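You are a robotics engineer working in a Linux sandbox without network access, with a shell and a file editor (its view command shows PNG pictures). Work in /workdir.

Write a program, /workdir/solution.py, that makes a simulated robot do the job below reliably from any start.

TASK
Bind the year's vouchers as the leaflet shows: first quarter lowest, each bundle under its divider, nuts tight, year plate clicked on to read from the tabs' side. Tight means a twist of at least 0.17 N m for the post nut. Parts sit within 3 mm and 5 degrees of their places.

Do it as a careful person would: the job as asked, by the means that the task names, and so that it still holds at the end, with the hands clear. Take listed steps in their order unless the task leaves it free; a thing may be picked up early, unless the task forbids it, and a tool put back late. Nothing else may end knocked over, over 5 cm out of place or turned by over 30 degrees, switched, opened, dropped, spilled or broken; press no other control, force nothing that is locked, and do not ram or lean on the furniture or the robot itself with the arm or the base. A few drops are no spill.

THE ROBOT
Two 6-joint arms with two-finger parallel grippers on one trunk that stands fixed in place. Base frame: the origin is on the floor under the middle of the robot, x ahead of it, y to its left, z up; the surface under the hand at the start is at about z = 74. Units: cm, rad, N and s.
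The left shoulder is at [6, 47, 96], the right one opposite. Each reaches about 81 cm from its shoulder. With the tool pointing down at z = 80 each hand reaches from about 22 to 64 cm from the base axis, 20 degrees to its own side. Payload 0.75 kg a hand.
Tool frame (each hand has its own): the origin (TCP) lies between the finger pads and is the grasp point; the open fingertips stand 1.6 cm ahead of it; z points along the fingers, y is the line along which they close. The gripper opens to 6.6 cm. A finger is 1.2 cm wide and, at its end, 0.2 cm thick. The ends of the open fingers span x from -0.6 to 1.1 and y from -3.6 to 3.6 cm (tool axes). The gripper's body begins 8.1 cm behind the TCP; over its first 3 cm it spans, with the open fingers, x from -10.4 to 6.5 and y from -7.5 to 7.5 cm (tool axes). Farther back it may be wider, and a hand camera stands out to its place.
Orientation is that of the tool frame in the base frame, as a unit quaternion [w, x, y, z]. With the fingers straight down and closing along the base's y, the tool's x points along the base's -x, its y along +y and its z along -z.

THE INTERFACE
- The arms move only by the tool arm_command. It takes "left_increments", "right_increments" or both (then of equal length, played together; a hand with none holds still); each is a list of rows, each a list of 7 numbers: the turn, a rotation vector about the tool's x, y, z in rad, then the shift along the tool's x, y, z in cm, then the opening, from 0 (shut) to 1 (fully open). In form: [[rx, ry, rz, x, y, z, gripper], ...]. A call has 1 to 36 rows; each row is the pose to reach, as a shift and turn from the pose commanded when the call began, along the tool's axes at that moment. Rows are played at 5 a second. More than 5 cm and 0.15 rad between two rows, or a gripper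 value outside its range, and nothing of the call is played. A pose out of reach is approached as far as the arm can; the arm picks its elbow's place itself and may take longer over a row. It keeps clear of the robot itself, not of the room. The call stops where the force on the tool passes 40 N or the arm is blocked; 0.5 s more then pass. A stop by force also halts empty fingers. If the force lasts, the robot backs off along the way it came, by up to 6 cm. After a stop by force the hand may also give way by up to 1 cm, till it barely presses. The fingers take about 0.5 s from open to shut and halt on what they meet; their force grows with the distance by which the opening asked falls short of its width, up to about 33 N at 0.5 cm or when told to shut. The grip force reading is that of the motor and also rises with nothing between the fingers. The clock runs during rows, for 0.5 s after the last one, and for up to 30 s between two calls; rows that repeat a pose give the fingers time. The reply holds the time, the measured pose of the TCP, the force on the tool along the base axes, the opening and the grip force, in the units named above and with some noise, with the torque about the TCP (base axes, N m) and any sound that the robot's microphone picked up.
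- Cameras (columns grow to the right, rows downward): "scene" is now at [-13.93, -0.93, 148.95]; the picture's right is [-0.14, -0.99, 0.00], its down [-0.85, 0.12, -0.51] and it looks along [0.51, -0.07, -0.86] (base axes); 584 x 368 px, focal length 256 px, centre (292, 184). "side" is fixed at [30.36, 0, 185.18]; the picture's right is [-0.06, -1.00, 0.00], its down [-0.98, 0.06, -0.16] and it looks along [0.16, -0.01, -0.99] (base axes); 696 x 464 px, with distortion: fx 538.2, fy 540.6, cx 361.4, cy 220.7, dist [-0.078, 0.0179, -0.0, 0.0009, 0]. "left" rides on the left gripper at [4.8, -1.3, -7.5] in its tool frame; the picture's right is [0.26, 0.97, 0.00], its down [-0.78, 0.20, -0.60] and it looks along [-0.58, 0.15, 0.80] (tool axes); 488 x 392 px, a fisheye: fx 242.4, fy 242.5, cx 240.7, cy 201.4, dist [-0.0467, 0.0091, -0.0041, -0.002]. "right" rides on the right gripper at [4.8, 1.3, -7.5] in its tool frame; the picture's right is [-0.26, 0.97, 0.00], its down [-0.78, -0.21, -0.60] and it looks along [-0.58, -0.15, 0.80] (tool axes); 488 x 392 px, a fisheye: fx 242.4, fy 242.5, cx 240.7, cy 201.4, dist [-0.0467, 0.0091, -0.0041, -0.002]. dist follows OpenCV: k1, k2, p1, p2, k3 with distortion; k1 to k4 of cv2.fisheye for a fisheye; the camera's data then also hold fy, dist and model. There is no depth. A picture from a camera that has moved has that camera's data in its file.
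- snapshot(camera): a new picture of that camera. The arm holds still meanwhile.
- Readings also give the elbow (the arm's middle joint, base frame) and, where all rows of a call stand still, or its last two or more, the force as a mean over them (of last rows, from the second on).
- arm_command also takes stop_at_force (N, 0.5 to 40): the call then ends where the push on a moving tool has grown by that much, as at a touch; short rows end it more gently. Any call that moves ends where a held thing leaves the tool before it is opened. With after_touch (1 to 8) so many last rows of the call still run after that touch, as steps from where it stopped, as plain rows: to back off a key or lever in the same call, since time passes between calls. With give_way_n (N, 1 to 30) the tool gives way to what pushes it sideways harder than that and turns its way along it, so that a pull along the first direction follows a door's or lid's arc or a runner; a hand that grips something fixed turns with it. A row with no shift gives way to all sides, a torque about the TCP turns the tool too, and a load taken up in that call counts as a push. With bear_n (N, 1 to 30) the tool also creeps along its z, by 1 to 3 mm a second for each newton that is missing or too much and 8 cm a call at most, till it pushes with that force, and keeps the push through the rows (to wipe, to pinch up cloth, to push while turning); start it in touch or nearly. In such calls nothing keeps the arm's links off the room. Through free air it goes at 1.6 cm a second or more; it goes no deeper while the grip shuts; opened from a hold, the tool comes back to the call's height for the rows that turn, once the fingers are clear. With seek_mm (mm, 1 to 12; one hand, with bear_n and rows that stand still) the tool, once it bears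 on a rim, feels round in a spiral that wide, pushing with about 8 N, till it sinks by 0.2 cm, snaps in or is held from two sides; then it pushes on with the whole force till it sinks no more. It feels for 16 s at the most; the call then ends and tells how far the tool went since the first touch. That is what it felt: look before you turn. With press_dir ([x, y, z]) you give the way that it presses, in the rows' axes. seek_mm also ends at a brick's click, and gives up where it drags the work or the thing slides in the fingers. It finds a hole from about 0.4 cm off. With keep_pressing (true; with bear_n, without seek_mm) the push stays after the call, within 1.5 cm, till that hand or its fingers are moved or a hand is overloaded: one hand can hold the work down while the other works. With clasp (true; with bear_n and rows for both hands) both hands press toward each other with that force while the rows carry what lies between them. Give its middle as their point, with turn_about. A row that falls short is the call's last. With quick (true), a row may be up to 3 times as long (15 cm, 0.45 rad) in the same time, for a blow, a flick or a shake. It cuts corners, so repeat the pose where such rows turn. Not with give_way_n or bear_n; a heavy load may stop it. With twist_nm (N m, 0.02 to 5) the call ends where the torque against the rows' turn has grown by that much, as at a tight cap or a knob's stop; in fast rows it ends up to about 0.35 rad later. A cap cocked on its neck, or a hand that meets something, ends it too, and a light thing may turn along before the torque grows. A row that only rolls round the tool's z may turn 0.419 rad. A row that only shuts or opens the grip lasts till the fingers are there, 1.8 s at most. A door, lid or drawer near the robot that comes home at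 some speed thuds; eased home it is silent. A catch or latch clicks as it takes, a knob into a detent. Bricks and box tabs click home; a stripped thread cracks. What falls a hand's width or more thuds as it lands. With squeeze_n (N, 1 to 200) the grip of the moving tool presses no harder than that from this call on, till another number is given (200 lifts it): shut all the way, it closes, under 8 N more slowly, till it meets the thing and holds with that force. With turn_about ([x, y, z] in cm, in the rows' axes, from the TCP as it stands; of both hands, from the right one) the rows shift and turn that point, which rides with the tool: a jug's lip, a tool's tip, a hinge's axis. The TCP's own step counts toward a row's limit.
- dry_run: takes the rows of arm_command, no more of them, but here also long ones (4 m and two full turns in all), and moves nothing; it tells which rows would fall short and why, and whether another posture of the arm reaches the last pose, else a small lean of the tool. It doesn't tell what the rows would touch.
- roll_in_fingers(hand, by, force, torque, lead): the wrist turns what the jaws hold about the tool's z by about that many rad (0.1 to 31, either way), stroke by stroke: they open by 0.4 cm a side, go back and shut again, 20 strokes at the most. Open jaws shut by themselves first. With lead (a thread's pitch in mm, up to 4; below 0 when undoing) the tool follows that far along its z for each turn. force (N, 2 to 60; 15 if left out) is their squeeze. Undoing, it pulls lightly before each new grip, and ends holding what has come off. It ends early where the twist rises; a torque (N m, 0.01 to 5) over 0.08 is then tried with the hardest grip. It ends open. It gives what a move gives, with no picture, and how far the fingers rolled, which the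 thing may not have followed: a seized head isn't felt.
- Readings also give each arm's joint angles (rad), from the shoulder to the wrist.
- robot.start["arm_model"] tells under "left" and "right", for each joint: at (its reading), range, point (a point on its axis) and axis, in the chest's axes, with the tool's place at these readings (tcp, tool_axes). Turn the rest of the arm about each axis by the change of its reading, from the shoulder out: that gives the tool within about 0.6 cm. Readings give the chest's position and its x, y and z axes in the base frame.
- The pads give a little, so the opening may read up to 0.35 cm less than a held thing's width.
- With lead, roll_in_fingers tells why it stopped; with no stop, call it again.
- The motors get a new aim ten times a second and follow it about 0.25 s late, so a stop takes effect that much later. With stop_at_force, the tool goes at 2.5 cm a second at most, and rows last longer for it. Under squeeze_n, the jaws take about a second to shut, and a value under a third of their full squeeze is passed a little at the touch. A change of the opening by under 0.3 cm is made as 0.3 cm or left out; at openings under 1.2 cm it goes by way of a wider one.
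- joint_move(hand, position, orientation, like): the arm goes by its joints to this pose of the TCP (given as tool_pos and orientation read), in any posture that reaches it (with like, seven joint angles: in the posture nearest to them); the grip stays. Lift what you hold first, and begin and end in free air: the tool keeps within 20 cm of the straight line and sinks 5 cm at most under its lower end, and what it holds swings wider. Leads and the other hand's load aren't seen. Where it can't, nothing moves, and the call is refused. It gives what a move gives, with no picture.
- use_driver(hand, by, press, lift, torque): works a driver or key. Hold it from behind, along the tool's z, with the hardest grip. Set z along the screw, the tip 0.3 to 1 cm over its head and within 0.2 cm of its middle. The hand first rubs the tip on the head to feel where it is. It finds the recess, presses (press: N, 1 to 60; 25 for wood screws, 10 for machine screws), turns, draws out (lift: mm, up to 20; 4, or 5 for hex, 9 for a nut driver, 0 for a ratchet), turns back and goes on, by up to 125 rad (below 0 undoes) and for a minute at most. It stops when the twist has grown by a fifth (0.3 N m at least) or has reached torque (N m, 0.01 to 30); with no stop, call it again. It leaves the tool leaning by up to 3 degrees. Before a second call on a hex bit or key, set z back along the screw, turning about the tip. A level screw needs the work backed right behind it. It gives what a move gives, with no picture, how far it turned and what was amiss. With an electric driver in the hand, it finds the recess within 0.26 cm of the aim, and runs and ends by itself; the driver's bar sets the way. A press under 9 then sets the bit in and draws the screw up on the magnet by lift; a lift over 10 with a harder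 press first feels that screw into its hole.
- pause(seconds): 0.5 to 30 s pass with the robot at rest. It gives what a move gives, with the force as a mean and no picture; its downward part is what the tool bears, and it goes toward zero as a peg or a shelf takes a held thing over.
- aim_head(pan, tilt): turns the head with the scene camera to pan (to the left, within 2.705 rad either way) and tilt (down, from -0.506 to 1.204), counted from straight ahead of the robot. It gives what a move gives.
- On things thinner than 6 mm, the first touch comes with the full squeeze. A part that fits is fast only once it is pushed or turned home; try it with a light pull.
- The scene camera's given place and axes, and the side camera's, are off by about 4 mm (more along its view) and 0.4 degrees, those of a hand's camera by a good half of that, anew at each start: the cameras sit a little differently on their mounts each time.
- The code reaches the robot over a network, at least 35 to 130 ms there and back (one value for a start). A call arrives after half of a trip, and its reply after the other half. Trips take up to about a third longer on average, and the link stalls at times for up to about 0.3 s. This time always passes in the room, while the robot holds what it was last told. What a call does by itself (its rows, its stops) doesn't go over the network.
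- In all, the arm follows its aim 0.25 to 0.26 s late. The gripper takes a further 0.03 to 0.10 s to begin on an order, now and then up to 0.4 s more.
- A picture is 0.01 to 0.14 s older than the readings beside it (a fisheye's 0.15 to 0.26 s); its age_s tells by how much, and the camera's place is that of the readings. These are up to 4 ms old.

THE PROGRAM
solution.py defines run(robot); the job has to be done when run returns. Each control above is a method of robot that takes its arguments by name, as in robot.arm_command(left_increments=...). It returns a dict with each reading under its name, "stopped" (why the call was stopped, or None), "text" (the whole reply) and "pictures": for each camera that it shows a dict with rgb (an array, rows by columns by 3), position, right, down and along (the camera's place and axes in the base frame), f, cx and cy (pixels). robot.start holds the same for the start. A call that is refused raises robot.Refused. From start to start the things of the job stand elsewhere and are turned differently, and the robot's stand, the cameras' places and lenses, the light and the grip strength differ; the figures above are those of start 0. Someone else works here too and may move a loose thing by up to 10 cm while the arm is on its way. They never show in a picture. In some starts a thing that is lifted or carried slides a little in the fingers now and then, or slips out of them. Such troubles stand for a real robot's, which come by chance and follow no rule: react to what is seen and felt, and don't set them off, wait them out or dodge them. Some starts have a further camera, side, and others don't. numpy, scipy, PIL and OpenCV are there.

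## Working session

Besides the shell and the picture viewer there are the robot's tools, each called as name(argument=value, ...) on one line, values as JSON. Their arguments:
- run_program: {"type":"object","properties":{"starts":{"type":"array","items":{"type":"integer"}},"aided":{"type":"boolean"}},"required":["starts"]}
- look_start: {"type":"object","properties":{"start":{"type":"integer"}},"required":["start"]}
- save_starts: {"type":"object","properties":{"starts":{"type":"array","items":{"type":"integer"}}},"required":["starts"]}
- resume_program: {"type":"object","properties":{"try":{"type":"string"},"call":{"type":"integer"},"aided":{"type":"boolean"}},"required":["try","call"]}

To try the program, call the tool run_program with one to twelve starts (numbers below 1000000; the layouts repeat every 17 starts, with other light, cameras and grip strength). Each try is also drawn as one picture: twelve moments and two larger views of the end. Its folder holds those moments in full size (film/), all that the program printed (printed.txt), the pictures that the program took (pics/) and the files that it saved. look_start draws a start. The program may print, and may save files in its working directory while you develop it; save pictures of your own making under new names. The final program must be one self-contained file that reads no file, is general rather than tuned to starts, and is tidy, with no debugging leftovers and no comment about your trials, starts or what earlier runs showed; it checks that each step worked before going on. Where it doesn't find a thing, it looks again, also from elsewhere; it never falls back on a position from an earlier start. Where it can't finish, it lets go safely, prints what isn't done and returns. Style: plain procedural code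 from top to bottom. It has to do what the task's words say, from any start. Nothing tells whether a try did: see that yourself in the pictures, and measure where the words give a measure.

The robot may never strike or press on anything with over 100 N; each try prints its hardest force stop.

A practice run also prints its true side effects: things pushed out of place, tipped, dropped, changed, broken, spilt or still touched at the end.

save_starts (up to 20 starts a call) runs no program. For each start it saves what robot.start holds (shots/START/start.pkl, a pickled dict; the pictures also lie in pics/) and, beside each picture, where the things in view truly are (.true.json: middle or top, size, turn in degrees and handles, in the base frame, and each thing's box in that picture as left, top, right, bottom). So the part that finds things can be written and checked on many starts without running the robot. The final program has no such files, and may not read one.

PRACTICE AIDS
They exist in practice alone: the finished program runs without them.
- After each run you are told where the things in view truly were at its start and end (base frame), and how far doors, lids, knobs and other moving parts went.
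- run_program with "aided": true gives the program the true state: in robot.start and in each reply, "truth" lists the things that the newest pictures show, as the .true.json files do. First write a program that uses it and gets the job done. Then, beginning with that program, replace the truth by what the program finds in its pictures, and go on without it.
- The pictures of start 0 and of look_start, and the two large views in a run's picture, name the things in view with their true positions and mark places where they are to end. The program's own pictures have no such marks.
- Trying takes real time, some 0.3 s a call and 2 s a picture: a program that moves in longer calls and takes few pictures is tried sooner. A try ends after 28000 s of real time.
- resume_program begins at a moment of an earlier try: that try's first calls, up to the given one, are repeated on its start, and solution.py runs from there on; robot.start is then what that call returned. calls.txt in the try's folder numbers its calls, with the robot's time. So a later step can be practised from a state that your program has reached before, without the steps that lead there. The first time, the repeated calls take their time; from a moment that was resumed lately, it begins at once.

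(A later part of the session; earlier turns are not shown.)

```bash
cd /workdir && cat src/30_see.py
```

```text
# ---------------------------------------------------------------- pictures

def project(view, points):
    """The pixels at which the fisheye shows these points of its own frame."""
    picture = view["picture"]
    radius = np.hypot(points[..., 0], points[..., 1]) + 1e-9
    angle = np.arctan2(radius, points[..., 2])
    scale = angle * np.polyval([*picture["dist"][3::-1], 1], angle * angle) / radius
    return np.stack([picture["f"] * points[..., 0] * scale + picture["cx"],
                     picture["fy"] * points[..., 1] * scale + picture["cy"]], -1)


def sample(image, pixels):
    pixels = np.clip(pixels, -5, 2000).astype(np.float32)
    return cv2.remap(image, pixels[..., 0], pixels[..., 1], cv2.INTER_LINEAR)


def camera_pose(view):
    return true_pose(view["hand"], view["joints"]) @ ARM[view["hand"]]["mount"]


def plan_view(view, plane, half, scale):
    """The pixels that show a square grid on a plane given in the base frame, with the grid's steps."""
    steps = np.arange(-round(half * scale), round(half * scale) + 1) / scale
    x, y = np.meshgrid(steps, steps)
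    return project(view, apply(inv(camera_pose(view)) @ plane, np.stack([x, y, 0 * x], -1))), steps


def hull_mask(view, pose, corners):
    """The pixels that a convex body covers; the pose is in the camera's frame."""
    corners = apply(pose, corners)
    shares = np.linspace(0, 1, 9)[:, None, None, None]
    pixels = project(view, (corners[:, None] * shares + corners[None] * (1 - shares)).reshape(-1, 3))
    mask = np.zeros(view["picture"]["rgb"].shape[:2], np.uint8)
    return cv2.fillConvexPoly(mask, cv2.convexHull(np.round(pixels).astype(np.int32)), 1)


def hide(view, mask):
    view["open"] = view["open"] * (1 - cv2.dilate(mask, np.ones((5, 5), np.uint8)))


def field_of_view(hand, picture):
    """What the hand's camera sees past its fingers just now."""
    arm = ARM[hand]
    rows, columns = np.indices(picture["rgb"].shape[:2])
    inside = np.hypot(columns - picture["cx"], rows - picture["cy"]) < 247
    view = {"hand": hand, "picture": picture, "joints": arm["joints"].copy(), "gap": arm["gap"],
            "rgb": picture["rgb"].astype(np.float32), "open": inside.astype(np.float32)}
    sections = ((0, 0.25), (1.5, 0.9), (2.9, 1.5), (3.0, 2.3), (4.7, 3.0), (6.5, 3.6), (8, 3.6), (10, 3.6))
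    for side in (1, -1):
        for piece in zip(sections, sections[1:]):
            corners = [(x, side * (arm["gap"] / 2 + y), -back) for back, thick in piece for y in (0.085 * back, thick)
                       for x in (TIP_FAR - 0.36 * back, TIP_NEAR + 0.22 * back)]
            hide(view, hull_mask(view, inv(arm["mount"]), corners))
    return view


def look(hand):
    """Takes a picture with this hand's camera and sorts its pixels by colour."""
    arm = ARM[hand]
    view = field_of_view(hand, ROBOT.snapshot(camera=hand)["pictures"][hand])
    logs = np.log(cv2.GaussianBlur(view["rgb"], (0, 0), 0.7) + 8)
    tones = np.dstack([logs.mean(2), logs[..., 0] - logs[..., 1], logs[..., 2] - logs[..., 1]])
    if len(arm["table colours"]) < 7:
        pixels, _ = plan_view(view, levelled(true_pose(hand), TABLE), 16, 1)
        seen = sample(tones, pixels)[sample(view["open"], pixels) > 0.9]
        arm["table colours"].append(np.median(seen, 0))
    view["tones"] = tones - np.median(arm["table colours"], 0)
    bare = ((norm(view["tones"][..., 1:], axis=2) < 0.06) * view["open"])[::4, ::4]
    shadow = cv2.GaussianBlur(bare * view["tones"][::4, ::4, 0], (0, 0), 9) / (cv2.GaussianBlur(bare, (0, 0), 9) + 0.03)
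    view["tones"][..., 0] -= cv2.resize(shadow, view["open"].shape[::-1])
    scaled = view["tones"] / np.float32([0.25, 0.09, 0.09])
    centres = (np.array(list(PALETTE.values())) / [0.25, 0.09, 0.09]).astype(np.float32)
    odds = scaled @ centres.T - (centres ** 2).sum(1) / 2
    odds = np.exp(odds - odds.max(2, keepdims=True))
    view["shades"] = {name: np.ascontiguousarray(share) for name, share in zip(PALETTE, np.moveaxis(odds / odds.sum(2, keepdims=True), 2, 0))}
    light, red, blue = np.moveaxis(view["tones"], 2, 0)
    view["shades"]["dark"] = cv2.morphologyEx(view["shades"]["maroon"] + view["shades"]["black"], cv2.MORPH_CLOSE, np.ones((9, 9)))
    view["shades"]["finger"] = np.clip(-light - 0.1, 0, 0.8)
    view["shades"]["metal"] = np.clip(np.min([(blue - red - 0.03) / 0.07, (light + 0.7) / 0.2, (0.3 - np.abs(blue)) / 0.05,
                                              (0.16 - np.abs(red)) / 0.05], 0), 0, 1)
    view["shades"]["grey"] = np.maximum(view["shades"]["black"], view["shades"]["metal"] * (light < -0.15))
    return view


# ---------------------------------------------------------------- outlines
# An outline is an array of edge points: place (3), direction (3), outward direction (3), the depth of the
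# side face below it, and the colour inside.

def edge(start, end, outward, shade, depth=0.0, step=0.25):
    start, end = np.array(start, float), np.array(end, float)
    length = norm(end - start)
    along = (end - start) / length
    return np.array([[*(start + along * distance), *along, *outward, depth, SHADES.index(shade)]
                     for distance in np.linspace(0.2, length - 0.2, max(int(length / step), 3))])


def rectangle(x0, x1, y0, y1, shade, depth=0.0, z=0.0, sides="SNWE"):
    ends = {"S": ((x0, y0, z), (x1, y0, z), (0, -1, 0)), "N": ((x0, y1, z), (x1, y1, z), (0, 1, 0)),
            "W": ((x0, y0, z), (x0, y1, z), (-1, 0, 0)), "E": ((x1, y0, z), (x1, y1, z), (1, 0, 0))}
    return np.vstack([edge(*ends[side], shade, depth) for side in sides])


def circle(x, y, z, radius, shade, outward=1, depth=0.0, count=16):
    angles = np.arange(count) * 2 * np.pi / count
    return np.array([[x + radius * c, y + radius * s, z, -s, c, 0, outward * c, outward * s, 0, depth, SHADES.index(shade)]
                     for c, s in zip(np.cos(angles), np.sin(angles))])


def shade_of(name):
    return "white" if "bundle" in name else {"back": "grey", "cover": "maroon", "bar": "metal"}.get(name, name.split()[0])


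def holes_of(name):
    """Where a part has its holes; for the plate, the ends of its socket."""
    if name in NUTS or name == "plate":
        return [(0.0, 0.0)] if name in NUTS else [(-1.0, 0.0), (1.0, 0.0)]
    return [(x, 0.0 if name == "bar" else y) for x, y in POSTS]


def outline(name):
    length, width, thick = SIZE[name]
    x, y, shade, colour = length / 2, width / 2, shade_of(name), name.split()[0]
    holes = [] if name == "back" or "bar" in STACK else holes_of(name)
    parts = [circle(*hole, 0, HOLE_RADIUS, shade, -1, thick * ("divider" in name or name == "bar")) for hole in holes]
    if "bundle" in name:
        parts += [rectangle(-4.3, x, -y, y, shade, thick, sides="SNE"), rectangle(-6.57, -4.32, -y, y, colour, sides="WE"),
                  rectangle(-6.57, -4.32, -y, y, colour, thick, sides="SN")]
    elif "divider" in name:
        body, tab = rectangle(-x, x, -y, y, shade, thick), TAB_X[colour]
        parts += [body[(body[:, 7] > -0.5) | (np.abs(body[:, 0] - tab) > 1.8)],
                  rectangle(tab - 1.5, tab + 1.5, -3.95, -y, shade, thick, sides="S")]
    else:
        parts.append(rectangle(-x, x, -y, y, "dark" if name == "cover" else shade, thick * (name != "bar")))
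    return np.vstack(parts)


def post_outline(post, eye, low):
    """A post's tip, and its flanks from this height up, as seen from a point in the back's frame."""
    parts = [circle(*post, POST_HEIGHT, TIP_RADIUS, "metal", count=20)]
    across, slant = np.cross((0, 0, 1), eye - (*post, 0)), norm(eye[:2] - post) / (eye[2] - POST_HEIGHT)
    for outward in (across / norm(across), -across / norm(across)) if slant > 0.15 else ():
        flank = np.array([*post, 0]) + POST_RADIUS * outward
        neck = flank + (0, 0, POST_HEIGHT - 1.2)
        parts.append(edge(neck, neck + (0, 0, 1.2) - (POST_RADIUS - TIP_RADIUS) * outward, outward, "metal", step=0.15))
        if low < POST_HEIGHT - 2:
            parts.append(edge(flank + (0, 0, low), neck, outward, "metal", step=0.25))
    return np.vstack(parts)


def finger_outline(gap):
    parts = []
    for side in (1, -1):
        far, near = np.array([TIP_FAR, side * gap / 2, 0]), np.array([TIP_NEAR, side * gap / 2, 0])
        back = near + (0, side * 0.231, 0)
        parts += [edge(far, far + 2.6 * np.array([-0.353, side * 0.095, -1]), (-1, -side, 0), "finger", step=0.15),
                  edge(far, near, (0, -side, 0), "finger", step=0.12),
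                  edge(back, back + 1.6 * np.array([0.21, side * 0.405, -1]), (1, 0, 0), "finger", step=0.1)]
    return np.vstack(parts)


def probe(view, pixels, normal, shades, reach):
    """Looks across edge points for the edge: by colour when far off, by contrast when near.

    Returns how far out it lies and how strong it is; the strength is negative where the view is blocked.
    """
    offsets = np.arange(-reach - 2, reach + 2.01, 0.25)
    probes = pixels[:, None] + normal[:, None] * offsets[:, None]
    if reach >= 3:
        share = np.zeros(probes.shape[:2], np.float32)
        for shade in np.unique(shades):
            share[shades == shade] = sample(view["shades"][SHADES[int(shade)]], probes[shades == shade])
        strength = -gaussian_filter1d(share, 4, axis=1, order=1) / 0.02
    else:
        colour = sum(sample(view["rgb"], probes + shift * normal[:, None, ::-1] * [-1, 1]) for shift in (-1, 0, 1)) / 3
        strength = norm(gaussian_filter1d(colour, 2.5, axis=1, order=1), axis=2)
    each = np.arange(len(pixels))
    peak = np.argmax((strength * np.exp(-(offsets / reach / 2) ** 2))[:, 8:-8], 1) + 8
    for _ in range(2):
        peak += (strength[each, peak + 1] > strength[each, peak]) * 1 - (strength[each, peak - 1] > strength[each, peak])
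    a, b, c = (strength[each, peak + shift] for shift in (-1, 0, 1))
    miss = offsets[peak] + 0.25 * np.clip((a - c) / np.minimum(a - 2 * b + c, -1e-9) / 2, -1, 1)
    return miss, np.where(sample(view["open"], probes).min(1) > 0.5, np.abs(b) * (b >= np.maximum(a, c)) * (b > 0), -1)


def traced(view, pose, edges):
    """The outline's pixels, and the direction straight out from each."""
    pixels = project(view, apply(pose, edges[:, :3]))
    along, outward = (project(view, apply(pose, edges[:, :3] + 0.01 * edges[:, i:i + 3])) - pixels for i in (3, 6))
    normal = along[:, ::-1] * [-1, 1]
    return pixels, normal * (np.sign((outward * normal).sum(1)) / norm(normal, axis=1))[:, None]


def find_edges(view, pose, edges, reach):
    """Pairs outline points with edges in the picture. Where a side face shows, its top or its foot will do."""
    tops, shades = edges[:, :3], edges[:, 10]
    pixels, normal = traced(view, pose, edges)
    feet = tops - np.outer(edges[:, 9], (0, 0, 1))
    face = ((project(view, apply(pose, feet)) - pixels) * normal).sum(1)
    blurred = (edges[:, 9] > 0.8) & (face > 0.4) & (face <= 3)
    points = np.where(((face > 0) & ~blurred)[:, None], feet, tops)
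    miss, strength = probe(view, project(view, apply(pose, points)), normal, shades, reach)
    strength[blurred & (reach < 2)] = -1
    if face.max() > 3:
        top_miss, top_strength = probe(view, pixels, normal, shades, reach)
        on_top = (face > 3) & (top_strength > strength)
        if reach >= 3:
            same = np.abs(top_miss - miss - face) < 1.5
            on_top = np.where(same, (face > 3) & (np.abs(top_miss) < np.abs(miss)), on_top)
        points[on_top], miss[on_top], strength[on_top] = tops[on_top], top_miss[on_top], top_strength[on_top]
    found = strength > 1
    return points[found], project(view, apply(pose, points[found])), normal[found], miss[found], (strength >= 0).sum()


def fit(view, pose, edges, reaches, slack):
    """Moves a pose, given in the camera's frame, till the outline lies on the picture's edges.

    The slack tells how far it may be off, in its own axes. Returns the pose, its weight matrix, the share
    of the outline that is in view, and the share of that which was found.
    """
    first, hold = pose, np.diag(0.25 / np.array(slack) ** 2)
    for reach in reaches:
        points, pixels, normal, miss, usable = find_edges(view, pose, edges, reach)
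        if len(miss) < 8:
            return {"pose": first, "weight": np.zeros((6, 6)), "seen": 0.0, "found": 0.0}
        slopes = np.stack([((project(view, apply(pose @ from_vector(1e-4 * unit), points)) - pixels) * normal).sum(1)
                           for unit in np.eye(6)], 1) * 1e4
        step, drift, pull = np.zeros(6), to_vector(inv(first) @ pose), hold * max(reach / 1.5, 1) ** 2
        for _ in range(6):
            trust = 1 / (1 + ((miss - slopes @ step) / max(0.3, reach / 4)) ** 2)
            weight = slopes.T @ (slopes * trust[:, None])
            step = np.linalg.solve(weight + pull, slopes.T @ (trust * miss) - pull @ drift)
        pose = pose @ from_vector(step)
    return {"pose": pose, "weight": 4 * weight, "seen": usable / len(edges),
            "found": (np.abs(miss - slopes @ step) < 0.8).sum() / usable}


def find_mount(views):
    """Finds how the camera truly sits on the hand, from the fingers in its pictures."""
    arm, fits = ARM[views[0]["hand"]], []
    for view in views:
        whole = dict(view, open=np.ones_like(view["open"]))
        fits.append(fit(whole, inv(CAMERA_MOUNT[view["hand"]]), finger_outline(view["gap"]),
                        (16, 10, 6, 4, 3, 1.5, 1.5), (0.004, 0.004, 0.004, 1, 1, 1)))
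    steps = [to_vector(CAMERA_MOUNT[views[0]["hand"]] @ one["pose"]) for one in fits if one["found"] > 0.75]
    if steps:
        arm["mount"] = inv(from_vector(np.median(steps, 0))) @ CAMERA_MOUNT[views[0]["hand"]]


# ---------------------------------------------------------------- finding the flat parts

def patches(name):
    """Where a part shows its colours and where it doesn't, as weighted rectangles."""
    x, y = SIZE[name][0] / 2, SIZE[name][1] / 2
    shade, colour = shade_of(name), name.split()[0]
    if "bundle" in name:
        return [(-4.3, x, -y, y, shade, 0.7), (-6.6, -4.3, -y, y, colour, 0.7), (-x - 1.5, x + 1.5, -y - 1.5, y + 1.5, shade, -0.4),
                (-x - 1.5, x + 1.5, -y - 1.5, y + 1.5, colour, -0.6)]
    body = [(-x, x, -y, y, shade, 1.4), (-x - 1.2, x + 1.2, -y - 1.2, y + 1.2, shade, -0.75)]
    return body + ([(TAB_X[colour] - 1.5, TAB_X[colour] + 1.5, -3.9, -y, shade, 0.15)] if "divider" in name else [])


def rough_places(view, names, centre, half, yaws):
    """For each part, the two best matches of its colours around this point, with their scores."""
    scale, rim = 3, 9
    pixels, steps = plan_view(view, flat(*centre), half + rim, scale)
    x, y = np.meshgrid(steps + centre[0], steps + centre[1])
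    on_table = sample(view["open"], pixels) * (x > 19) * (x < 86)
    plans = {shade: sample(view["shades"][shade], pixels) * on_table.astype(np.float32)
             for shade in {patch[4] for name in names for patch in patches(name)}}
    size, count, middle = len(steps), len(steps) - 2 * rim * scale, (len(steps) - 1) / 2
< truncated lines 273-292 >
...his rectangle has the colour, as far as it is in view; the pose is in the camera's frame."""
    x, y = np.meshgrid(np.linspace(*bounds[:2], 14)[1:-1], np.linspace(*bounds[2:], 10)[1:-1])
    pixels = project(view, apply(pose, np.stack([x, y, 0 * x + z], -1)))
    shown = sample(view["open"], pixels)
    return (sample(view["shades"][shade], pixels) * shown).sum() / max(shown.sum(), 12)


def post_contrast(view, pose, low=0.5):
    """How much the posts stand out from what is behind them; the pose is in the camera's frame."""
    contrasts = []
    for post in POSTS:
        across = np.cross((0, 0, 1), inv(pose)[:3, 3] - (*post, 0))
        points = np.array([[(*post, z) + shift * across / norm(across) for shift in (-0.6, 0, 0.6)]
                           for z in np.linspace(low, POST_HEIGHT - 0.2, 30)])
        pixels = project(view, apply(pose, points))
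        shown, colours = sample(view["open"], pixels).min(1) > 0.5, sample(view["rgb"], pixels)
        contrasts.append(np.median(norm(colours[:, ::2] - colours[:, 1:2], axis=2).min(1)[shown]) if shown.sum() > 9 else np.nan)
    return np.mean(contrasts)


def right_way_round(view, name, pose):
    """Tells a part's sides apart by its posts, stud, tab or holes. None if the picture can't.

    For a part that lies upside down the pose is a mirrored one.
    """
    pose = pose if np.linalg.det(pose) > 0 else pose @ MIRROR
    ways = [pose, pose @ flat(yaw=np.pi), pose @ MIRROR, pose @ flat(yaw=np.pi) @ MIRROR][:4 if name in STRAYS else 2]
    if name in STACK or name == "back" and name in PLACE:
        votes = [2 * np.cos(yaw_of(inv(PLACE["back"]) @ camera_pose(view) @ way)) for way in ways[:2]]
    elif name == "back":
        votes = [post_contrast(view, way) / 6 for way in ways[:2]]
    elif name == "cover":
        votes = [2 - 2 * share_of(view, way, (-0.9, 0.9, STUD_Y - 0.3, STUD_Y + 0.3), "maroon", 0.5) for way in ways[:2]]
        votes += [2 - 2 * max(votes)] * (name in STRAYS)
    elif "divider" in name:
        votes = [2 * share_of(view, way, patches(name)[2][:4], shade_of(name)) for way in ways]
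    elif "bundle" in name and name in STRAYS:
        ways = ways[::2]
        votes = [4 * max(hole_depth(view, way @ flat(*hole), 0.65) for hole in POSTS) for way in ways]
    elif name == "bar":
        votes = [max(hole_depth(view, pose @ flat(*hole), 0.65) for hole in holes_of(name)) / 0.3, 0]
    else:
        return pose
    DBG[:] = votes
    return ways[int(np.argmax(votes))] if max(votes) > max(1, 2 * sorted(votes)[-2]) and np.isfinite(votes).all() else None


def hole_depth(view, pose, radius):
    """How much darker or redder a spot is than the ring round it; the pose is in the camera's frame."""
    spot, ring = (project(view, apply(pose, circle(0, 0, 0, r, "metal")[None, :, :3])) for r in (0.18, radius))
    change = np.median(sample(view["tones"], ring)[0], 0) - sample(view["tones"], spot)[0].mean(0)
    return (change[0] + change[2] - change[1]) * (sample(view["open"], spot).min() > 0.5)


def fit_part(view, name, guess, either_way=False, slack=LOOSE):
    """Fits a flat part from a guess in the camera's frame. Returns the sighting, or None if it isn't there."""
    edges, fits, guess = outline(name), [], guess @ MIRROR if name in FLIPPED else guess
    for roll, stiff in ((0, LEVEL), (0, slack), (0.08, LEVEL[:5] + (5,)), (-0.08, LEVEL[:5] + (5,)))[:1 if slack == LEVEL else 4]:
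        pose = fit(view, guess @ frame(turn(0, roll)), edges, (10, 6, 4, 3, 2.5), stiff)["pose"]
        pose = right_way_round(view, name, pose) if either_way else pose
        if pose is not None:
            fits.append(fit(view, pose, edges, (4, 3, 2.5, 1.5, 1.25)[2 * (stiff == LEVEL and not fits):], slack))
            if fits[-1]["found"] > 0.9 or fits[-1]["seen"] < 0.3:
                break
    best = max(fits, key=lambda one: one["found"], default=None)
    if best is None or best["seen"] < 0.45 or best["found"] < (0.62 if name == "bar" and slack != LEVEL else 0.72):
        return None
    if any(share_of(view, best["pose"], bounds, shade) < 0.4 for *bounds, shade, weight in patches(name) if weight > 0.5):
        return None
    flipped = np.linalg.det(best["pose"]) < 0
    return dict(best, pose=best["pose"] @ MIRROR if flipped else best["pose"], flipped=flipped,
                hand=view["hand"], joints=view["joints"], name=name)


def seen_pose(sighting):
    return camera_pose(sighting) @ sighting["pose"]


def resting_height(name):
    """How high a part's top lies at the start."""
    return (TABLE if "bundle" in name or name in ("back", "plate", *NUTS) else REST) + SIZE[name][2]


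def search(view, tops, centre, half):
    """Sightings of those flat parts that the picture shows; for each, the height of its top is given."""
    camera, plane, sightings = camera_pose(view), np.mean(list(tops.values())), {}
    for name, matches in rough_places(view, list(tops), (*centre, plane), half, np.radians(np.arange(0, 360, 10))).items():
        for score, guess in matches:
            eye = camera[:3, 3]
            guess[:3, 3] = eye + (guess[:3, 3] - eye) * (eye[2] - tops[name]) / (eye[2] - plane)
            sighting = score > 0.3 and fit_part(view, name, inv(camera) @ guess, True, LEVEL if name == "bar" else LOOSE)
            if sighting and tilt_of(seen_pose(sighting)) < 0.3 and abs(seen_pose(sighting)[2, 3] - plane) < 4:
                sightings[name] = sighting
                break
    return sightings


def tumbled_places(view, name, centre, half):
    """The poses, level or not, in which a part's colours best match the picture: random ones, bettered step by step."""
    (x, y, _), thick, random = np.array(SIZE[name]) / 2, SIZE[name][2], np.random.default_rng(0)
    colours = [view["shades"][shade] for *_, shade, weight in patches(name) if weight > 0.5]
    inside = np.array([(u, v, 0) for u in np.linspace(0.4 - x, x - 0.4, 11) for v in np.linspace(0.3 - y, y - 0.3, 4)])
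    band = inside[:, 0] < -4.3
    ring = rectangle(-x - 0.4, x + 0.4, -y - 0.4, y + 0.4, "metal")[::4, :3]
    ring = np.vstack([ring, ring - (0, 0, thick)])
    image = np.dstack([colours[0], colours[-1], sum(colours)]) * view["open"][..., None] + 0.3 * (1 - view["open"][..., None])
    camera = inv(camera_pose(view))

    def rate(states):
        rotations = Rotation.from_euler("ZYX", np.clip(states[:, 3:], (-99, -1.1, -1.5), (99, 1.1, 1.5))).as_matrix()
        places = np.c_[states[:, :2], TABLE + np.clip(np.abs(states[:, 2]), 0, 8) + np.abs(rotations[:, 2]) @ (x, y, thick)]
        points = np.vstack([inside, ring]) @ (camera[:3, :3] @ rotations).transpose(0, 2, 1) + apply(camera, places)[:, None]
        shares = sample(image, project(view, points))
        within, around = shares[:, :len(inside)], shares[:, len(inside):, 2].reshape(len(states), 2, -1).min(1)
        return np.where(band, within[..., 1], within[..., 0]) @ ((1 + band) / (1 + band).sum()) - 0.8 * around.mean(1), rotations, places

    free = (1, 1, 1, 1, 1, name != "bar")
    states = np.c_[centre + random.uniform(-half, half, (12000, 2)), random.normal(0, (2.5, 9, 0.15, 0.5), (12000, 4))] * free
    states = states[np.argsort(-rate(states)[0])[:30]]
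    for spread in np.geomspace(1, 0.08, 16):
        trials = states[:, None] + spread * random.normal(0, (1.2, 1.2, 1.5, 0.2, 0.15, 0.35), (30, 50, 6)) * np.outer(np.arange(50) > 0, free)
        states = trials[np.arange(30), rate(trials.reshape(-1, 6))[0].reshape(30, 50).argmax(1)]
    poses = []
    for score, rotation, place in sorted(zip(*rate(states)), key=lambda one: -one[0]):
        if score > 0.4 and all(apart(frame(rotation, place), other)[0] + 5 * apart(frame(rotation, place), other)[1] > 1.5 for other in poses):
            poses.append(frame(rotation, place))
    return poses[:5]


def hunt(view, name, centre, half):
    """The sighting of a flat part that has fallen, or None."""
    sightings = [fit_part(view, name, inv(camera_pose(view)) @ guess, True, NARROW if name == "bar" else LOOSE)
                 for guess in tumbled_places(view, name, centre, half)]
    sightings = [one for one in sightings if one and apply(seen_pose(one), corners_of(name))[:, 2].min() > TABLE - 1]
    return max(sightings, key=lambda one: one["found"] * one["seen"] ** 0.3, default=None)


def find_posts(view, guess, posts, low):
    """The back's pose from these posts, which show from this height up, if they are within 6 mm of the guess."""
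    pose, steps = inv(camera_pose(view)) @ guess, np.linspace(-0.6, 0.6, 41)
    smooth = cv2.GaussianBlur(view["rgb"], (0, 0), 0.6)
    slopes = [cv2.Scharr(smooth, cv2.CV_32F, *order) / 32 for order in ((1, 0), (0, 1))]
    outlines, scores = [post_outline(post, inv(pose)[:3, 3], low) for post in posts], []
    for edges in outlines:
        normal = traced(view, pose, edges)[1]
        shifts = np.array([(x, y, 0) for x in steps for y in steps])
        pixels = project(view, apply(pose, edges[:, :3] + shifts[:, None]))
        shown = sample(view["open"], pixels)
        if shown[len(shifts) // 2, :20].mean() < 0.7:
            return None
        across, along = (norm(sample(slopes[0], pixels) * way[:, :1] + sample(slopes[1], pixels) * way[:, 1:], axis=2)
                         for way in (normal, normal[:, ::-1] * [-1, 1]))
        clarity = np.maximum(across - along, 0)
        scores.append(((clarity / (clarity + 6) * shown).sum(1) / np.maximum(shown.sum(1), 0.7 * len(edges))).reshape(41, 41))
    scores = [cv2.dilate(score, np.ones((3, 1))) / 2 + score / 2 - 0.1 * (steps[:, None] ** 2 + steps ** 2) for score in scores]
    both = scores[0][:, :, None] + scores[-1][:, None] - 0.3 * (steps[:, None] - steps) ** 2
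    i, first, second = np.unravel_index(np.argmax(both), both.shape)
    change = flat(steps[i], POSTS[0][1] + (steps[first] + steps[second]) / 2, 0, (steps[second] - steps[first]) / 7) @ flat(y=-POSTS[0][1])
    result = fit(view, pose @ change, np.vstack(outlines), (1.25, 1.25), (0.001, 0.001, 0.01 if len(posts) > 1 else 0.001, 0.05, 0.05, 0.05))
    DBG[:] = [both.max() / 2, min(scores[0][i, first], scores[-1][i, second]), result["found"], result["seen"]]
    return levelled(camera_pose(view) @ result["pose"]) if min(scores[0][i, first], scores[-1][i, second]) > 0.3 else None


def find_stud(view, guess):
    """The cover's pose from its stud, a grey block on the red, if that is within 3 cm of the guess."""
    camera, top, scale = camera_pose(view), guess @ flat(0, STUD_Y, STUD_HEIGHT), 20
    eye, matches = apply(inv(top), camera[:3, 3]), []
    corners = np.array([(x, y) for x in (-STUD[0], STUD[0]) for y in (-STUD[1], STUD[1])])
    corners = np.vstack([corners, eye[:2] + (corners - eye[:2]) * eye[2] / (eye[2] + STUD_HEIGHT)])
    hull = cv2.convexHull(np.round(16 * scale * (corners + (1.9, 1.1))).astype(np.int32))
    pattern = cv2.fillConvexPoly(np.zeros((45, 77), np.uint8), hull, 255, cv2.LINE_AA, 4).astype(np.float32)
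    for yaw in np.arange(-0.24, 0.25, 0.04):
        pixels, steps = plan_view(view, top @ flat(yaw=yaw), 5.5, scale)
        grey = -np.clip(sample(view["tones"][..., 1], pixels), 0.05, 0.3)
        _, best, _, (j, i) = cv2.minMaxLoc(cv2.matchTemplate(grey, pattern, cv2.TM_CCOEFF_NORMED))
        matches.append((best - 0.2 * abs(yaw), top @ flat(yaw=yaw) @ flat(steps[j + 38], steps[i + 22])))
    score, top = max(matches, key=lambda match: match[0])
    edges = np.vstack([rectangle(-STUD[0], STUD[0], -STUD[1], STUD[1], "metal", STUD_HEIGHT)] * 3)
    result = fit(view, inv(camera) @ top, edges, (2, 1.5, 1.25), (0.001, 0.001, 0.02, 0.1, 0.1, 0.005))
    DBG[:] = [score, result["found"], result["seen"], *(10 * to_vector(inv(top) @ camera @ result["pose"])[3:5])]
    if score < 0.7 or result["found"] < 0.4 or result["seen"] < 0.6:
        return None
    return levelled(camera @ result["pose"] @ flat(0, -STUD_Y, -STUD_HEIGHT))


# ---------------------------------------------------------------- calibration

def calibrate(rounds=2):
    """Adjusts each arm's joint offsets and footing, and the marks, till all sightings agree."""
    size = 24 + 4 * len(MARKS)
    leeway = [0.02, 0.015, 0.015, 0.05, 0.04, 0.06, 0.008, 0.008, 1e-4, 0.4, 0.4, 0.5] * 2
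    for mark in MARKS:
        leeway += [3, 30, 30, mark["height leeway"]]
    hold = 1 / np.array(leeway) ** 2
    for left in range(rounds - 1, -1, -1):
        state = np.r_[ARM["left"]["errors"], ARM["right"]["errors"],
                      np.ravel([[0, 0, 0, mark["pose"][2, 3] - mark["height"]] for mark in MARKS])]
        normal, gradient = np.diag(hold), hold * state
        for index, mark in enumerate(MARKS):
            place = mark["pose"][:3, 3]
            for sighting in mark["sightings"]:
                hand = sighting["hand"]
                tips, pivots, axes = chain(hand, sighting["joints"] + ARM[hand]["errors"][:6])
                miss = to_vector(inv(mark["pose"]) @ base_error(hand) @ tips @ ARM[hand]["mount"] @ sighting["pose"])
                axes, pivots = np.vstack([axes, np.eye(3)]), np.vstack([pivots, [SHOULDER[hand]] * 3])
                slopes = np.vstack([np.c_[axes, np.cross(axes, place - pivots)], np.eye(6)[3:]]).T
                slopes = np.c_[np.kron(np.eye(2), mark["pose"][:3, :3].T) @ slopes, -np.eye(6)[:, 2:]]
                weight = sighting["certainty"] / (1 + miss @ sighting["certainty"] @ miss / (12 * 4 ** max(left - 1, 0)))
                slots = np.r_[12 * HANDS.index(hand) + np.arange(12), 24 + 4 * index + np.arange(4)]
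                normal[np.ix_(slots, slots)] += slopes.T @ weight @ slopes
                gradient[slots] += slopes.T @ weight @ miss
        step = -np.linalg.solve(normal, gradient)
        for index, hand in enumerate(HANDS):
            ARM[hand]["errors"] = ARM[hand]["errors"] + step[12 * index:12 * index + 12]
        for mark, (yaw, x, y, z) in zip(MARKS, step[24:size].reshape(-1, 4)):
            mark["pose"] = mark["pose"] @ flat(x, y, z, yaw)


def add_sighting(sighting, tolerance=0.25, height=None):
    """Files a sighting of a level part under its mark, or under a new one if the part has moved."""
    pose = seen_pose(sighting)
    floor = np.diag([0.006 if "divider" in sighting["name"] else 0.003, 0.002, 0.001, 0.02, 0.02, 0.03]) ** 2
    sighting["certainty"] = inv(inv(sighting["weight"] + 1e-3 * np.eye(6)) + floor)
    marks = [mark for mark in MARKS if mark["name"] == sighting["name"] and mark["current"]]
    if not marks or apart(marks[0]["pose"], levelled(pose))[0] > tolerance or apart(marks[0]["pose"], levelled(pose))[1] > tolerance / 8:
        forget_mark(sighting["name"])
        marks = [{"name": sighting["name"], "pose": levelled(pose, height), "sightings": [], "current": True,
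                  "height": height or pose[2, 3], "height leeway": 0.05 if height else 1.0}]
        MARKS.append(marks[0])
    marks[0]["sightings"].append(sighting)


def forget_mark(name):
    for mark in MARKS:
        mark["current"] &= mark["name"] != name
```

```bash
cd /workdir && sed -n 268,296p src/30_see.py; cat src/35_small.py src/40_survey.py
```

```text
    x, y = np.meshgrid(steps + centre[0], steps + centre[1])
    on_table = sample(view["open"], pixels) * (x > 19) * (x < 86)
    plans = {shade: sample(view["shades"][shade], pixels) * on_table.astype(np.float32)
             for shade in {patch[4] for name in names for patch in patches(name)}}
    size, count, middle = len(steps), len(steps) - 2 * rim * scale, (len(steps) - 1) / 2
    matches = {name: [] for name in names}
    for yaw in yaws:
        spin = cv2.getRotationMatrix2D((middle, middle), np.degrees(yaw), 1)
        sums = {shade: cv2.integral(cv2.warpAffine(plan, spin, (size, size)), sdepth=cv2.CV_32F) for shade, plan in plans.items()}
        for name in names:
            score = 0
            for *bounds, shade, weight in patches(name):
                j0, j1, i0, i1 = (int((bound + rim) * scale + 1) for bound in bounds)
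                total = sums[shade][i1:i1 + count] - sums[shade][i0:i0 + count]
                score = score + (total[:, j1:j1 + count] - total[:, j0:j0 + count]) * (weight / (i1 - i0) / (j1 - j0))
            _, best, _, (j, i) = cv2.minMaxLoc(score)
            matches[name].append((best, flat(*centre, yaw) @ flat(steps[j + rim * scale], steps[i + rim * scale])))
    for name in names:
        ranked = sorted(matches[name], key=lambda match: -match[0])
        matches[name] = ranked[:1] + [match for match in ranked if apart(match[1], ranked[0][1])[0] > 4][:1]
    return matches


def share_of(view, pose, bounds, shade, z=0.0):
    """How much of this rectangle has the colour, as far as it is in view; the pose is in the camera's frame."""
    x, y = np.meshgrid(np.linspace(*bounds[:2], 14)[1:-1], np.linspace(*bounds[2:], 10)[1:-1])
    pixels = project(view, apply(pose, np.stack([x, y, 0 * x + z], -1)))
    shown = sample(view["open"], pixels)
    return (sample(view["shades"][shade], pixels) * shown).sum() / max(shown.sum(), 12)

# ---------------------------------------------------------------- finding the nuts and the plate

def lettering(scale, blur):
    """The plate's face at so many pixels to the cm, rows along y, with the places of its pixels."""
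    face = np.ones((171, 401), np.float32)
    for digit, x in YEAR:
        cv2.polylines(face, [np.round((np.array(DIGITS[digit]) + (x + 2, 0.85)) * 100).astype(np.int32)], False, 0, 19)
    x, y = np.meshgrid(np.arange(-int(2 * scale), int(2 * scale) + 1) / scale, np.arange(-int(0.8 * scale), int(0.8 * scale) + 1) / scale)
    return sample(cv2.GaussianBlur(face, (0, 0), 100 * blur), np.dstack([x + 2, y + 0.85]) * 100), np.dstack([x, y, 0 * x])


def fit_plate(view, pose, slack=LEVEL):
    """Lays the lettering on the picture; poses are in the camera's frame. Returns the pose and the likeness."""
    grey, pixel = cv2.GaussianBlur(view["rgb"].mean(2), (0, 0), 0.5), norm(pose[:3, 3]) / view["picture"]["f"]
    face, points = lettering(14, np.hypot(0.03, pixel))
    x, y = np.meshgrid(*(np.arange(-(size // 2) - 12, size // 2 + 13) / 14 for size in face.shape[::-1]))
    score = cv2.matchTemplate(sample(grey, project(view, apply(pose, np.dstack([x, y, 0 * x])))), face, cv2.TM_CCOEFF_NORMED)
    pose = first = pose @ flat(*(np.array(cv2.minMaxLoc(score)[3]) - 12) / 14)
    hold, likeness = np.diag(0.25 / np.array(slack) ** 2), 0.0
    for _ in range(10):
        shown = sample(view["open"], project(view, apply(pose, points))) > 0.9
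        if shown.mean() < 0.3:
            return first, 0.0
        values, *moved = (sample(grey, project(view, apply(pose @ from_vector(step), points)))[shown]
                          for step in np.vstack([np.zeros(6), np.diag([0.03] * 3 + [0.05] * 3), -np.diag([0.03] * 3 + [0.05] * 3)]))
        slopes = (np.array(moved[:6]) - moved[6:]).T / ([0.06] * 3 + [0.1] * 3) * face[shown].std() / (values.std() + 1)
        terms = np.c_[slopes, values, np.ones(shown.sum()), points[shown][:, 0] * values]
        normal, drift = terms.T @ terms, np.r_[hold @ to_vector(inv(first) @ pose), 0, 0, 0]
        normal[:6, :6] += hold
        step = np.linalg.lstsq(normal, terms.T @ face[shown] - drift, rcond=None)[0]
        pose, likeness = pose @ from_vector(np.clip(step[:6], -0.15, 0.15)), np.corrcoef(values, face[shown])[0, 1]
    return pose, likeness


def find_plate(view, centre, half, z):
    """The plate's pose near this point and height, or None."""
    scale, camera = 7, camera_pose(view)
    pixels, steps = plan_view(view, flat(*centre, z), half + 2.5, scale)
    grey = sample(cv2.GaussianBlur(view["rgb"].mean(2), (0, 0), 0.6), pixels)
    plain = (norm(view["tones"][..., 1:], axis=2) < 0.11) * view["open"]
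    plain = cv2.blur(sample(plain.astype(np.float32), pixels), (13, 13))
    face, matches, middle = lettering(scale, 0.11)[0], [], (len(steps) - 1) / 2
    for yaw in np.radians(np.arange(0, 360, 9)):
        spin = cv2.getRotationMatrix2D((middle, middle), np.degrees(yaw), 1)
        score = cv2.matchTemplate(cv2.warpAffine(grey, spin, grey.shape), face, cv2.TM_CCOEFF_NORMED)
        i0, j0 = face.shape[0] // 2, face.shape[1] // 2
        _, best, _, (j, i) = cv2.minMaxLoc(score * (cv2.warpAffine(plain, spin, grey.shape)[i0:-i0, j0:-j0] > 0.4))
        matches.append((best, flat(*centre, z, yaw) @ flat(steps[j + j0], steps[i + i0])))
    slack = LEVEL if z < REST else (0.03, 0.03, 2, 10, 10, 0.4)
    fits = [fit_plate(view, inv(camera) @ guess, slack) for score, guess in sorted(matches, key=lambda match: -match[0])[:5] if score > 0.4]
    pose, likeness = max(fits, key=lambda one: one[1], default=(None, 0))
    return levelled(camera @ pose) if likeness > 0.8 else None


def fit_nut(view, pose, slack=LEVEL):
    """Fits a nut's rim and hole; poses are in the camera's frame."""
    edges = np.vstack([circle(0, 0, 0, 1.22, "metal", count=32), circle(0, 0, 0, 0.36, "metal", -1)])
    result = fit(view, pose, edges, (2.9, 2.5, 2, 1.5, 1.25), (slack[0], slack[1], 0.001, *slack[3:]))
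    return dict(result, found=result["found"] * (result["seen"] > 0.3))


def find_nuts(view, centre, half, z):
    """The poses of the nuts that lie free near this point and height."""
    scale, camera = 7, camera_pose(view)
    pixels, steps = plan_view(view, flat(*centre, z), half + 2.5, scale)
    light, red, blue = np.moveaxis(sample(view["tones"], pixels), 2, 0)
    radii = np.hypot(*np.mgrid[-17:18, -17:18]) / scale

    def mean(image, inner, outer):
        ring = ((radii >= inner) & (radii < outer)).astype(np.float32)
        return cv2.filter2D(image.astype(np.float32), -1, ring / ring.sum())

    hole = mean(light, 0.55, 1.1) - mean(light, 0, 0.3)
    sheen = mean(blue - red, 0.45, 1.1) - mean(blue - red, 1.5, 2.4)
    free = (mean(np.hypot(red, blue) < 0.1, 1.5, 2.4) > 0.55 - (z > REST + 2)) * (mean(np.hypot(red, blue) < 0.3, 0.5, 1.1) > 0.9)
    score = np.minimum(hole / 0.12, sheen / 0.03) * free * (mean(sample(view["open"], pixels), 0, 1.3) > 0.9)
    score, nuts = score * (hole > 0) * np.clip(hole, 0, 1) ** 0.5 * (score > 1), []
    for _ in range(3):
        _, best, _, (j, i) = cv2.minMaxLoc(score)
        nut = best > 0 and fit_nut(view, inv(camera) @ flat(centre[0] + steps[j], centre[1] + steps[i], z))
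        if nut and nut["found"] > 0.5 and hole_depth(view, nut["pose"], 0.85) > 0.2:
            nuts.append(levelled(camera @ nut["pose"]))
        cv2.circle(score, (j, i), 2 * scale, 0, -1)
    return nuts


# ---------------------------------------------------------------- keeping track of the parts

def seat(name):
    """Where a part belongs, in the back's frame."""
    if name in NUTS:
        return flat(*POSTS[NUTS.index(name)], seat("bar")[2, 3] + SIZE[name][2])
    if name == "plate":
        return flat(0, STUD_Y, seat("cover")[2, 3] + SIZE[name][2])
    layers = LAYERS[:LAYERS.index(name) + 1] if name in LAYERS else []
    return flat(0, POSTS[0][1] * (name == "bar"), sum(SIZE[layer][2] for layer in layers))


def stack_height():
    return sum(SIZE[name][2] for name in STACK if name in LAYERS)


def corners_of(name, margin=0.0):
    length, width, thick = SIZE[name]
    low, side = -3.95 if "divider" in name else -width / 2, -1 if name in FLIPPED else 1
    return np.array([(x, side * y, z) for x in (-length / 2 - margin, length / 2 + margin) for y in (low - margin, width / 2 + margin)
                     for z in (0, -thick)])


def covers(name, point, margin):
    corners, local = corners_of(name, margin), apply(inv(PLACE[name]), point)
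    return (corners.min(0)[:2] < local[:2]).all() and (local[:2] < corners.max(0)[:2]).all()


def on_binder(name):
    """Whether a nut or the plate was last seen on its peg."""
    offset = (PLACE[name] - PLACE["back"] @ seat(name))[:3, 3] if name in PLACE else np.ones(3)
    return norm(offset[:2]) < 0.4 and abs(offset[2]) < (1.2 if name in NUTS else 0.42)


def loose_nuts(view, centre, half):
    """The nuts that the picture shows on the table or the cover, without the holes and letters of other parts."""
    others = [name for name in PLACE if name not in NUTS and name not in STACK]
    nuts = [pose for pose in find_nuts(view, centre, half, TABLE + 1.3) if not any(covers(name, pose[:3, 3], 0.2) for name in others)]
    if "cover" in STACK:
        cover = PLACE["back"] @ seat("cover")
        nuts += [pose for pose in find_nuts(view, cover[:2, 3], 7, cover[2, 3] + 1.3) if covers("back", pose[:3, 3], 0)
                 and norm(apply(inv(cover), pose[:3, 3])[:2] - POSTS, axis=1).min() > 1.2]
    return nuts


def middle_of(view):
    camera = camera_pose(view)
    return camera[:2, 3] + 12 * camera[:2, 2]


def lookout(hand, radius, bearing, z, twist, lean):
    bearing, twist = -SIDE[hand] * bearing, -SIDE[hand] * twist
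    place = SHOULDER[hand] + radius * turn(2, bearing)[:, 0]
    return flat(place[0], place[1], z) @ pointing_down(bearing + twist, lean)


def use(hand):
    """Gets the other hand out of the way."""
    park(HANDS[1 - HANDS.index(hand)])


def find_leaflet(picture):
    """The middle of the foot of the white board that stands behind the work."""
    x, y = np.meshgrid(np.arange(58, 98, 0.5), np.arange(-58, 58, 0.5), indexing="ij")
    rays = (np.dstack([x, y, 0 * x + TABLE]) - picture["position"]) @ np.transpose([picture[axis] for axis in ("right", "down", "along")])
    logs = np.log(8 + sample(picture["rgb"].astype(np.float32), rays[..., :2] / rays[..., 2:] * picture["f"] + (picture["cx"], picture["cy"])))
    blue, light = logs[..., 2] - logs[..., 0], logs.mean(2)
    white = np.clip((blue - np.median(blue[:20])) / 0.15, 0, 1) * (light > np.median(light[:20]) - 0.4)
    pattern = np.full((20, int(2 * LEAFLET_WIDTH) + 16), -0.7, np.float32)
    pattern[8:, 8:-8] = 1
    _, _, _, (j, i) = cv2.minMaxLoc(cv2.matchTemplate(white, pattern, cv2.TM_CCORR))
    return x[i + 8, 0], y[0, j + pattern.shape[1] // 2]


def survey():
    """Looks over the table with the head and each hand, calibrates the arms and notes where things are."""
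    for hand in HANDS:
        park(hand)
    ROBOT.aim_head(pan=0.0, tilt=0.8)
    LEAFLET[:] = find_leaflet(ROBOT.snapshot(camera="scene")["pictures"]["scene"])
    nuts, tops = [], {name: resting_height(name) for name in ["back"] + LAYERS[:-1]}
    for hand in HANDS:
        views = []
        for spot in LOOKOUTS:
            use(hand)
            travel(hand, lookout(hand, *spot))
            views.append(look(hand))
        find_mount(views)
        for view in views:
            for name, sighting in search(view, tops, middle_of(view), 22).items():
                add_sighting(sighting, 6, tops[name])
            calibrate(4)
        calibrate(6)
        for mark in sorted(MARKS, key=lambda mark: len(mark["sightings"])):
            PLACE[mark["name"]] = mark["pose"]
        for view in views:
            for name in {"bar", "plate"} - set(PLACE):
                if (pose := sight(view, name, middle_of(view), 20)) is not None:
                    PLACE[name] = pose
        nuts += [pose for view in views for pose in loose_nuts(view, middle_of(view), 18)]
    for name in NUTS:
        nuts = [pose for pose in nuts if not any(covers(other, pose[:3, 3], 0.5) for other in PLACE)]
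        if nuts:
            PLACE[name] = max(nuts, key=lambda pose: sum(apart(pose, other)[0] < 1.5 for other in nuts))
    for name in set(tops) - set(PLACE):
        locate(name)
    RESTS.extend(at_height(PLACE[name], REST) for name in tops if PLACE[name][2, 3] - SIZE[name][2] > REST - 0.4)


def sight_flat(view, name, guess, centre, half):
    """A flat part's pose, at the guess or else around the centre. None if the picture doesn't show it."""
    camera = camera_pose(view)
    sighting = fit_part(view, name, inv(camera) @ guess, name != "bar", LEVEL if name == "bar" else LOOSE)
    for top in (guess[2, 3], TABLE + SIZE[name][2])[:1 + (name == "bar")]:
        sighting = sighting or search(view, {name: top}, centre, half).get(name)
    if name in STRAYS and (sighting is None or sighting["found"] < 0.9):
        sighting = max(filter(None, (sighting, hunt(view, name, centre, half))), key=lambda one: one["found"], default=None)
    if sighting is None:
        return None
    (FLIPPED.add if sighting["flipped"] else FLIPPED.discard)(name)
    pose = seen_pose(sighting)
    if tilt_of(pose) > 0.04:
        level = fit_part(view, name, inv(camera) @ levelled(pose, guess[2, 3]), slack=LEVEL[:5] + (0.3,))
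        margin = 0.3 if name == "back" else 0.02 if name in STRAYS else 0.08
        return levelled(seen_pose(level)) if level and level["found"] > sighting["found"] - margin else pose
    if name not in STRAYS | {"bar"} and sighting["found"] > 0.85:
        add_sighting(sighting)
        calibrate()
    return levelled(seen_pose(sighting))


def posts_fit(view, back):
    """Whether this pose of the back puts the posts where they were, or else where the picture shows them."""
    tips = [(*post, POST_HEIGHT) for post in POSTS]
    if norm(apply(back, tips) - apply(PLACE["back"], tips), axis=1).max() < 0.6 or "bar" in STACK:
        return True
    return find_posts(view, back, POSTS, stack_height() + 1.5) is not None


def sight(view, name, centre=None, half=14):
    """Where the picture shows a resting part, at its last place or around the centre. None if it doesn't."""
    last = PLACE[name] if name in PLACE else flat(*centre, resting_height(name))
    centre = last[:2, 3] if centre is None else centre
    if name == "plate":
        pose = find_plate(view, centre, half, resting_height(name))
        if pose is None and "cover" in STACK:
            pose = find_plate(view, PLACE["back"][:2, 3], 7, (PLACE["back"] @ seat(name))[2, 3] + 0.25)
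        return pose
    if name in NUTS:
        twins = [PLACE[other] for other in NUTS if other != name and other in PLACE and other not in STACK]
        nuts = [pose for pose in loose_nuts(view, centre, half) if all(norm((pose - twin)[:2, 3]) > 1.5 for twin in twins)]
        return min(nuts, key=lambda pose: apart(pose, last)[0], default=None)
    if name == "back" and STACK:
        top = [layer for layer in STACK if layer in LAYERS[:-1]][-1]
        pose = sight_flat(view, top, last @ seat(top), centre, half)
        back = None if pose is None else levelled(pose @ inv(seat(top)), last[2, 3])
        return back if back is not None and posts_fit(view, back) else None
    return sight_flat(view, name, last, centre, half)


def overlook(hand, point, z):
    """A pose from which the hand's camera looks down on this point."""
    bearing = np.arctan2(*(point - SHOULDER[hand][:2])[::-1])
    return within_reach(hand, flat(*point, z, bearing) @ flat(x=-1.5) @ pointing_down())


def locate(name, hint=None):
    """Looks for a part: first where it was last, then over the whole table, nearest places first."""
    hint = (PLACE[name] if name in PLACE else PLACE.get(hint, flat(50)))[:2, 3]
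    points = [np.array([x, y]) for x in (29, 46, 63) for y in range(-56, 57, 14)]
    for point in [hint] + sorted(points, key=lambda point: norm(point - hint)):
        hand = "left" if point[1] > 0 else "right"
        use(hand)
        rise(hand)
        set_grip(hand, FULL_OPENING)
        travel(hand, overlook(hand, point, 88))
        view = look(hand)
        if (pose := sight(view, name, middle_of(view), 18)) is not None:
            PLACE[name] = pose
            return
    raise Trouble(f"the {name} is nowhere to be seen")
```

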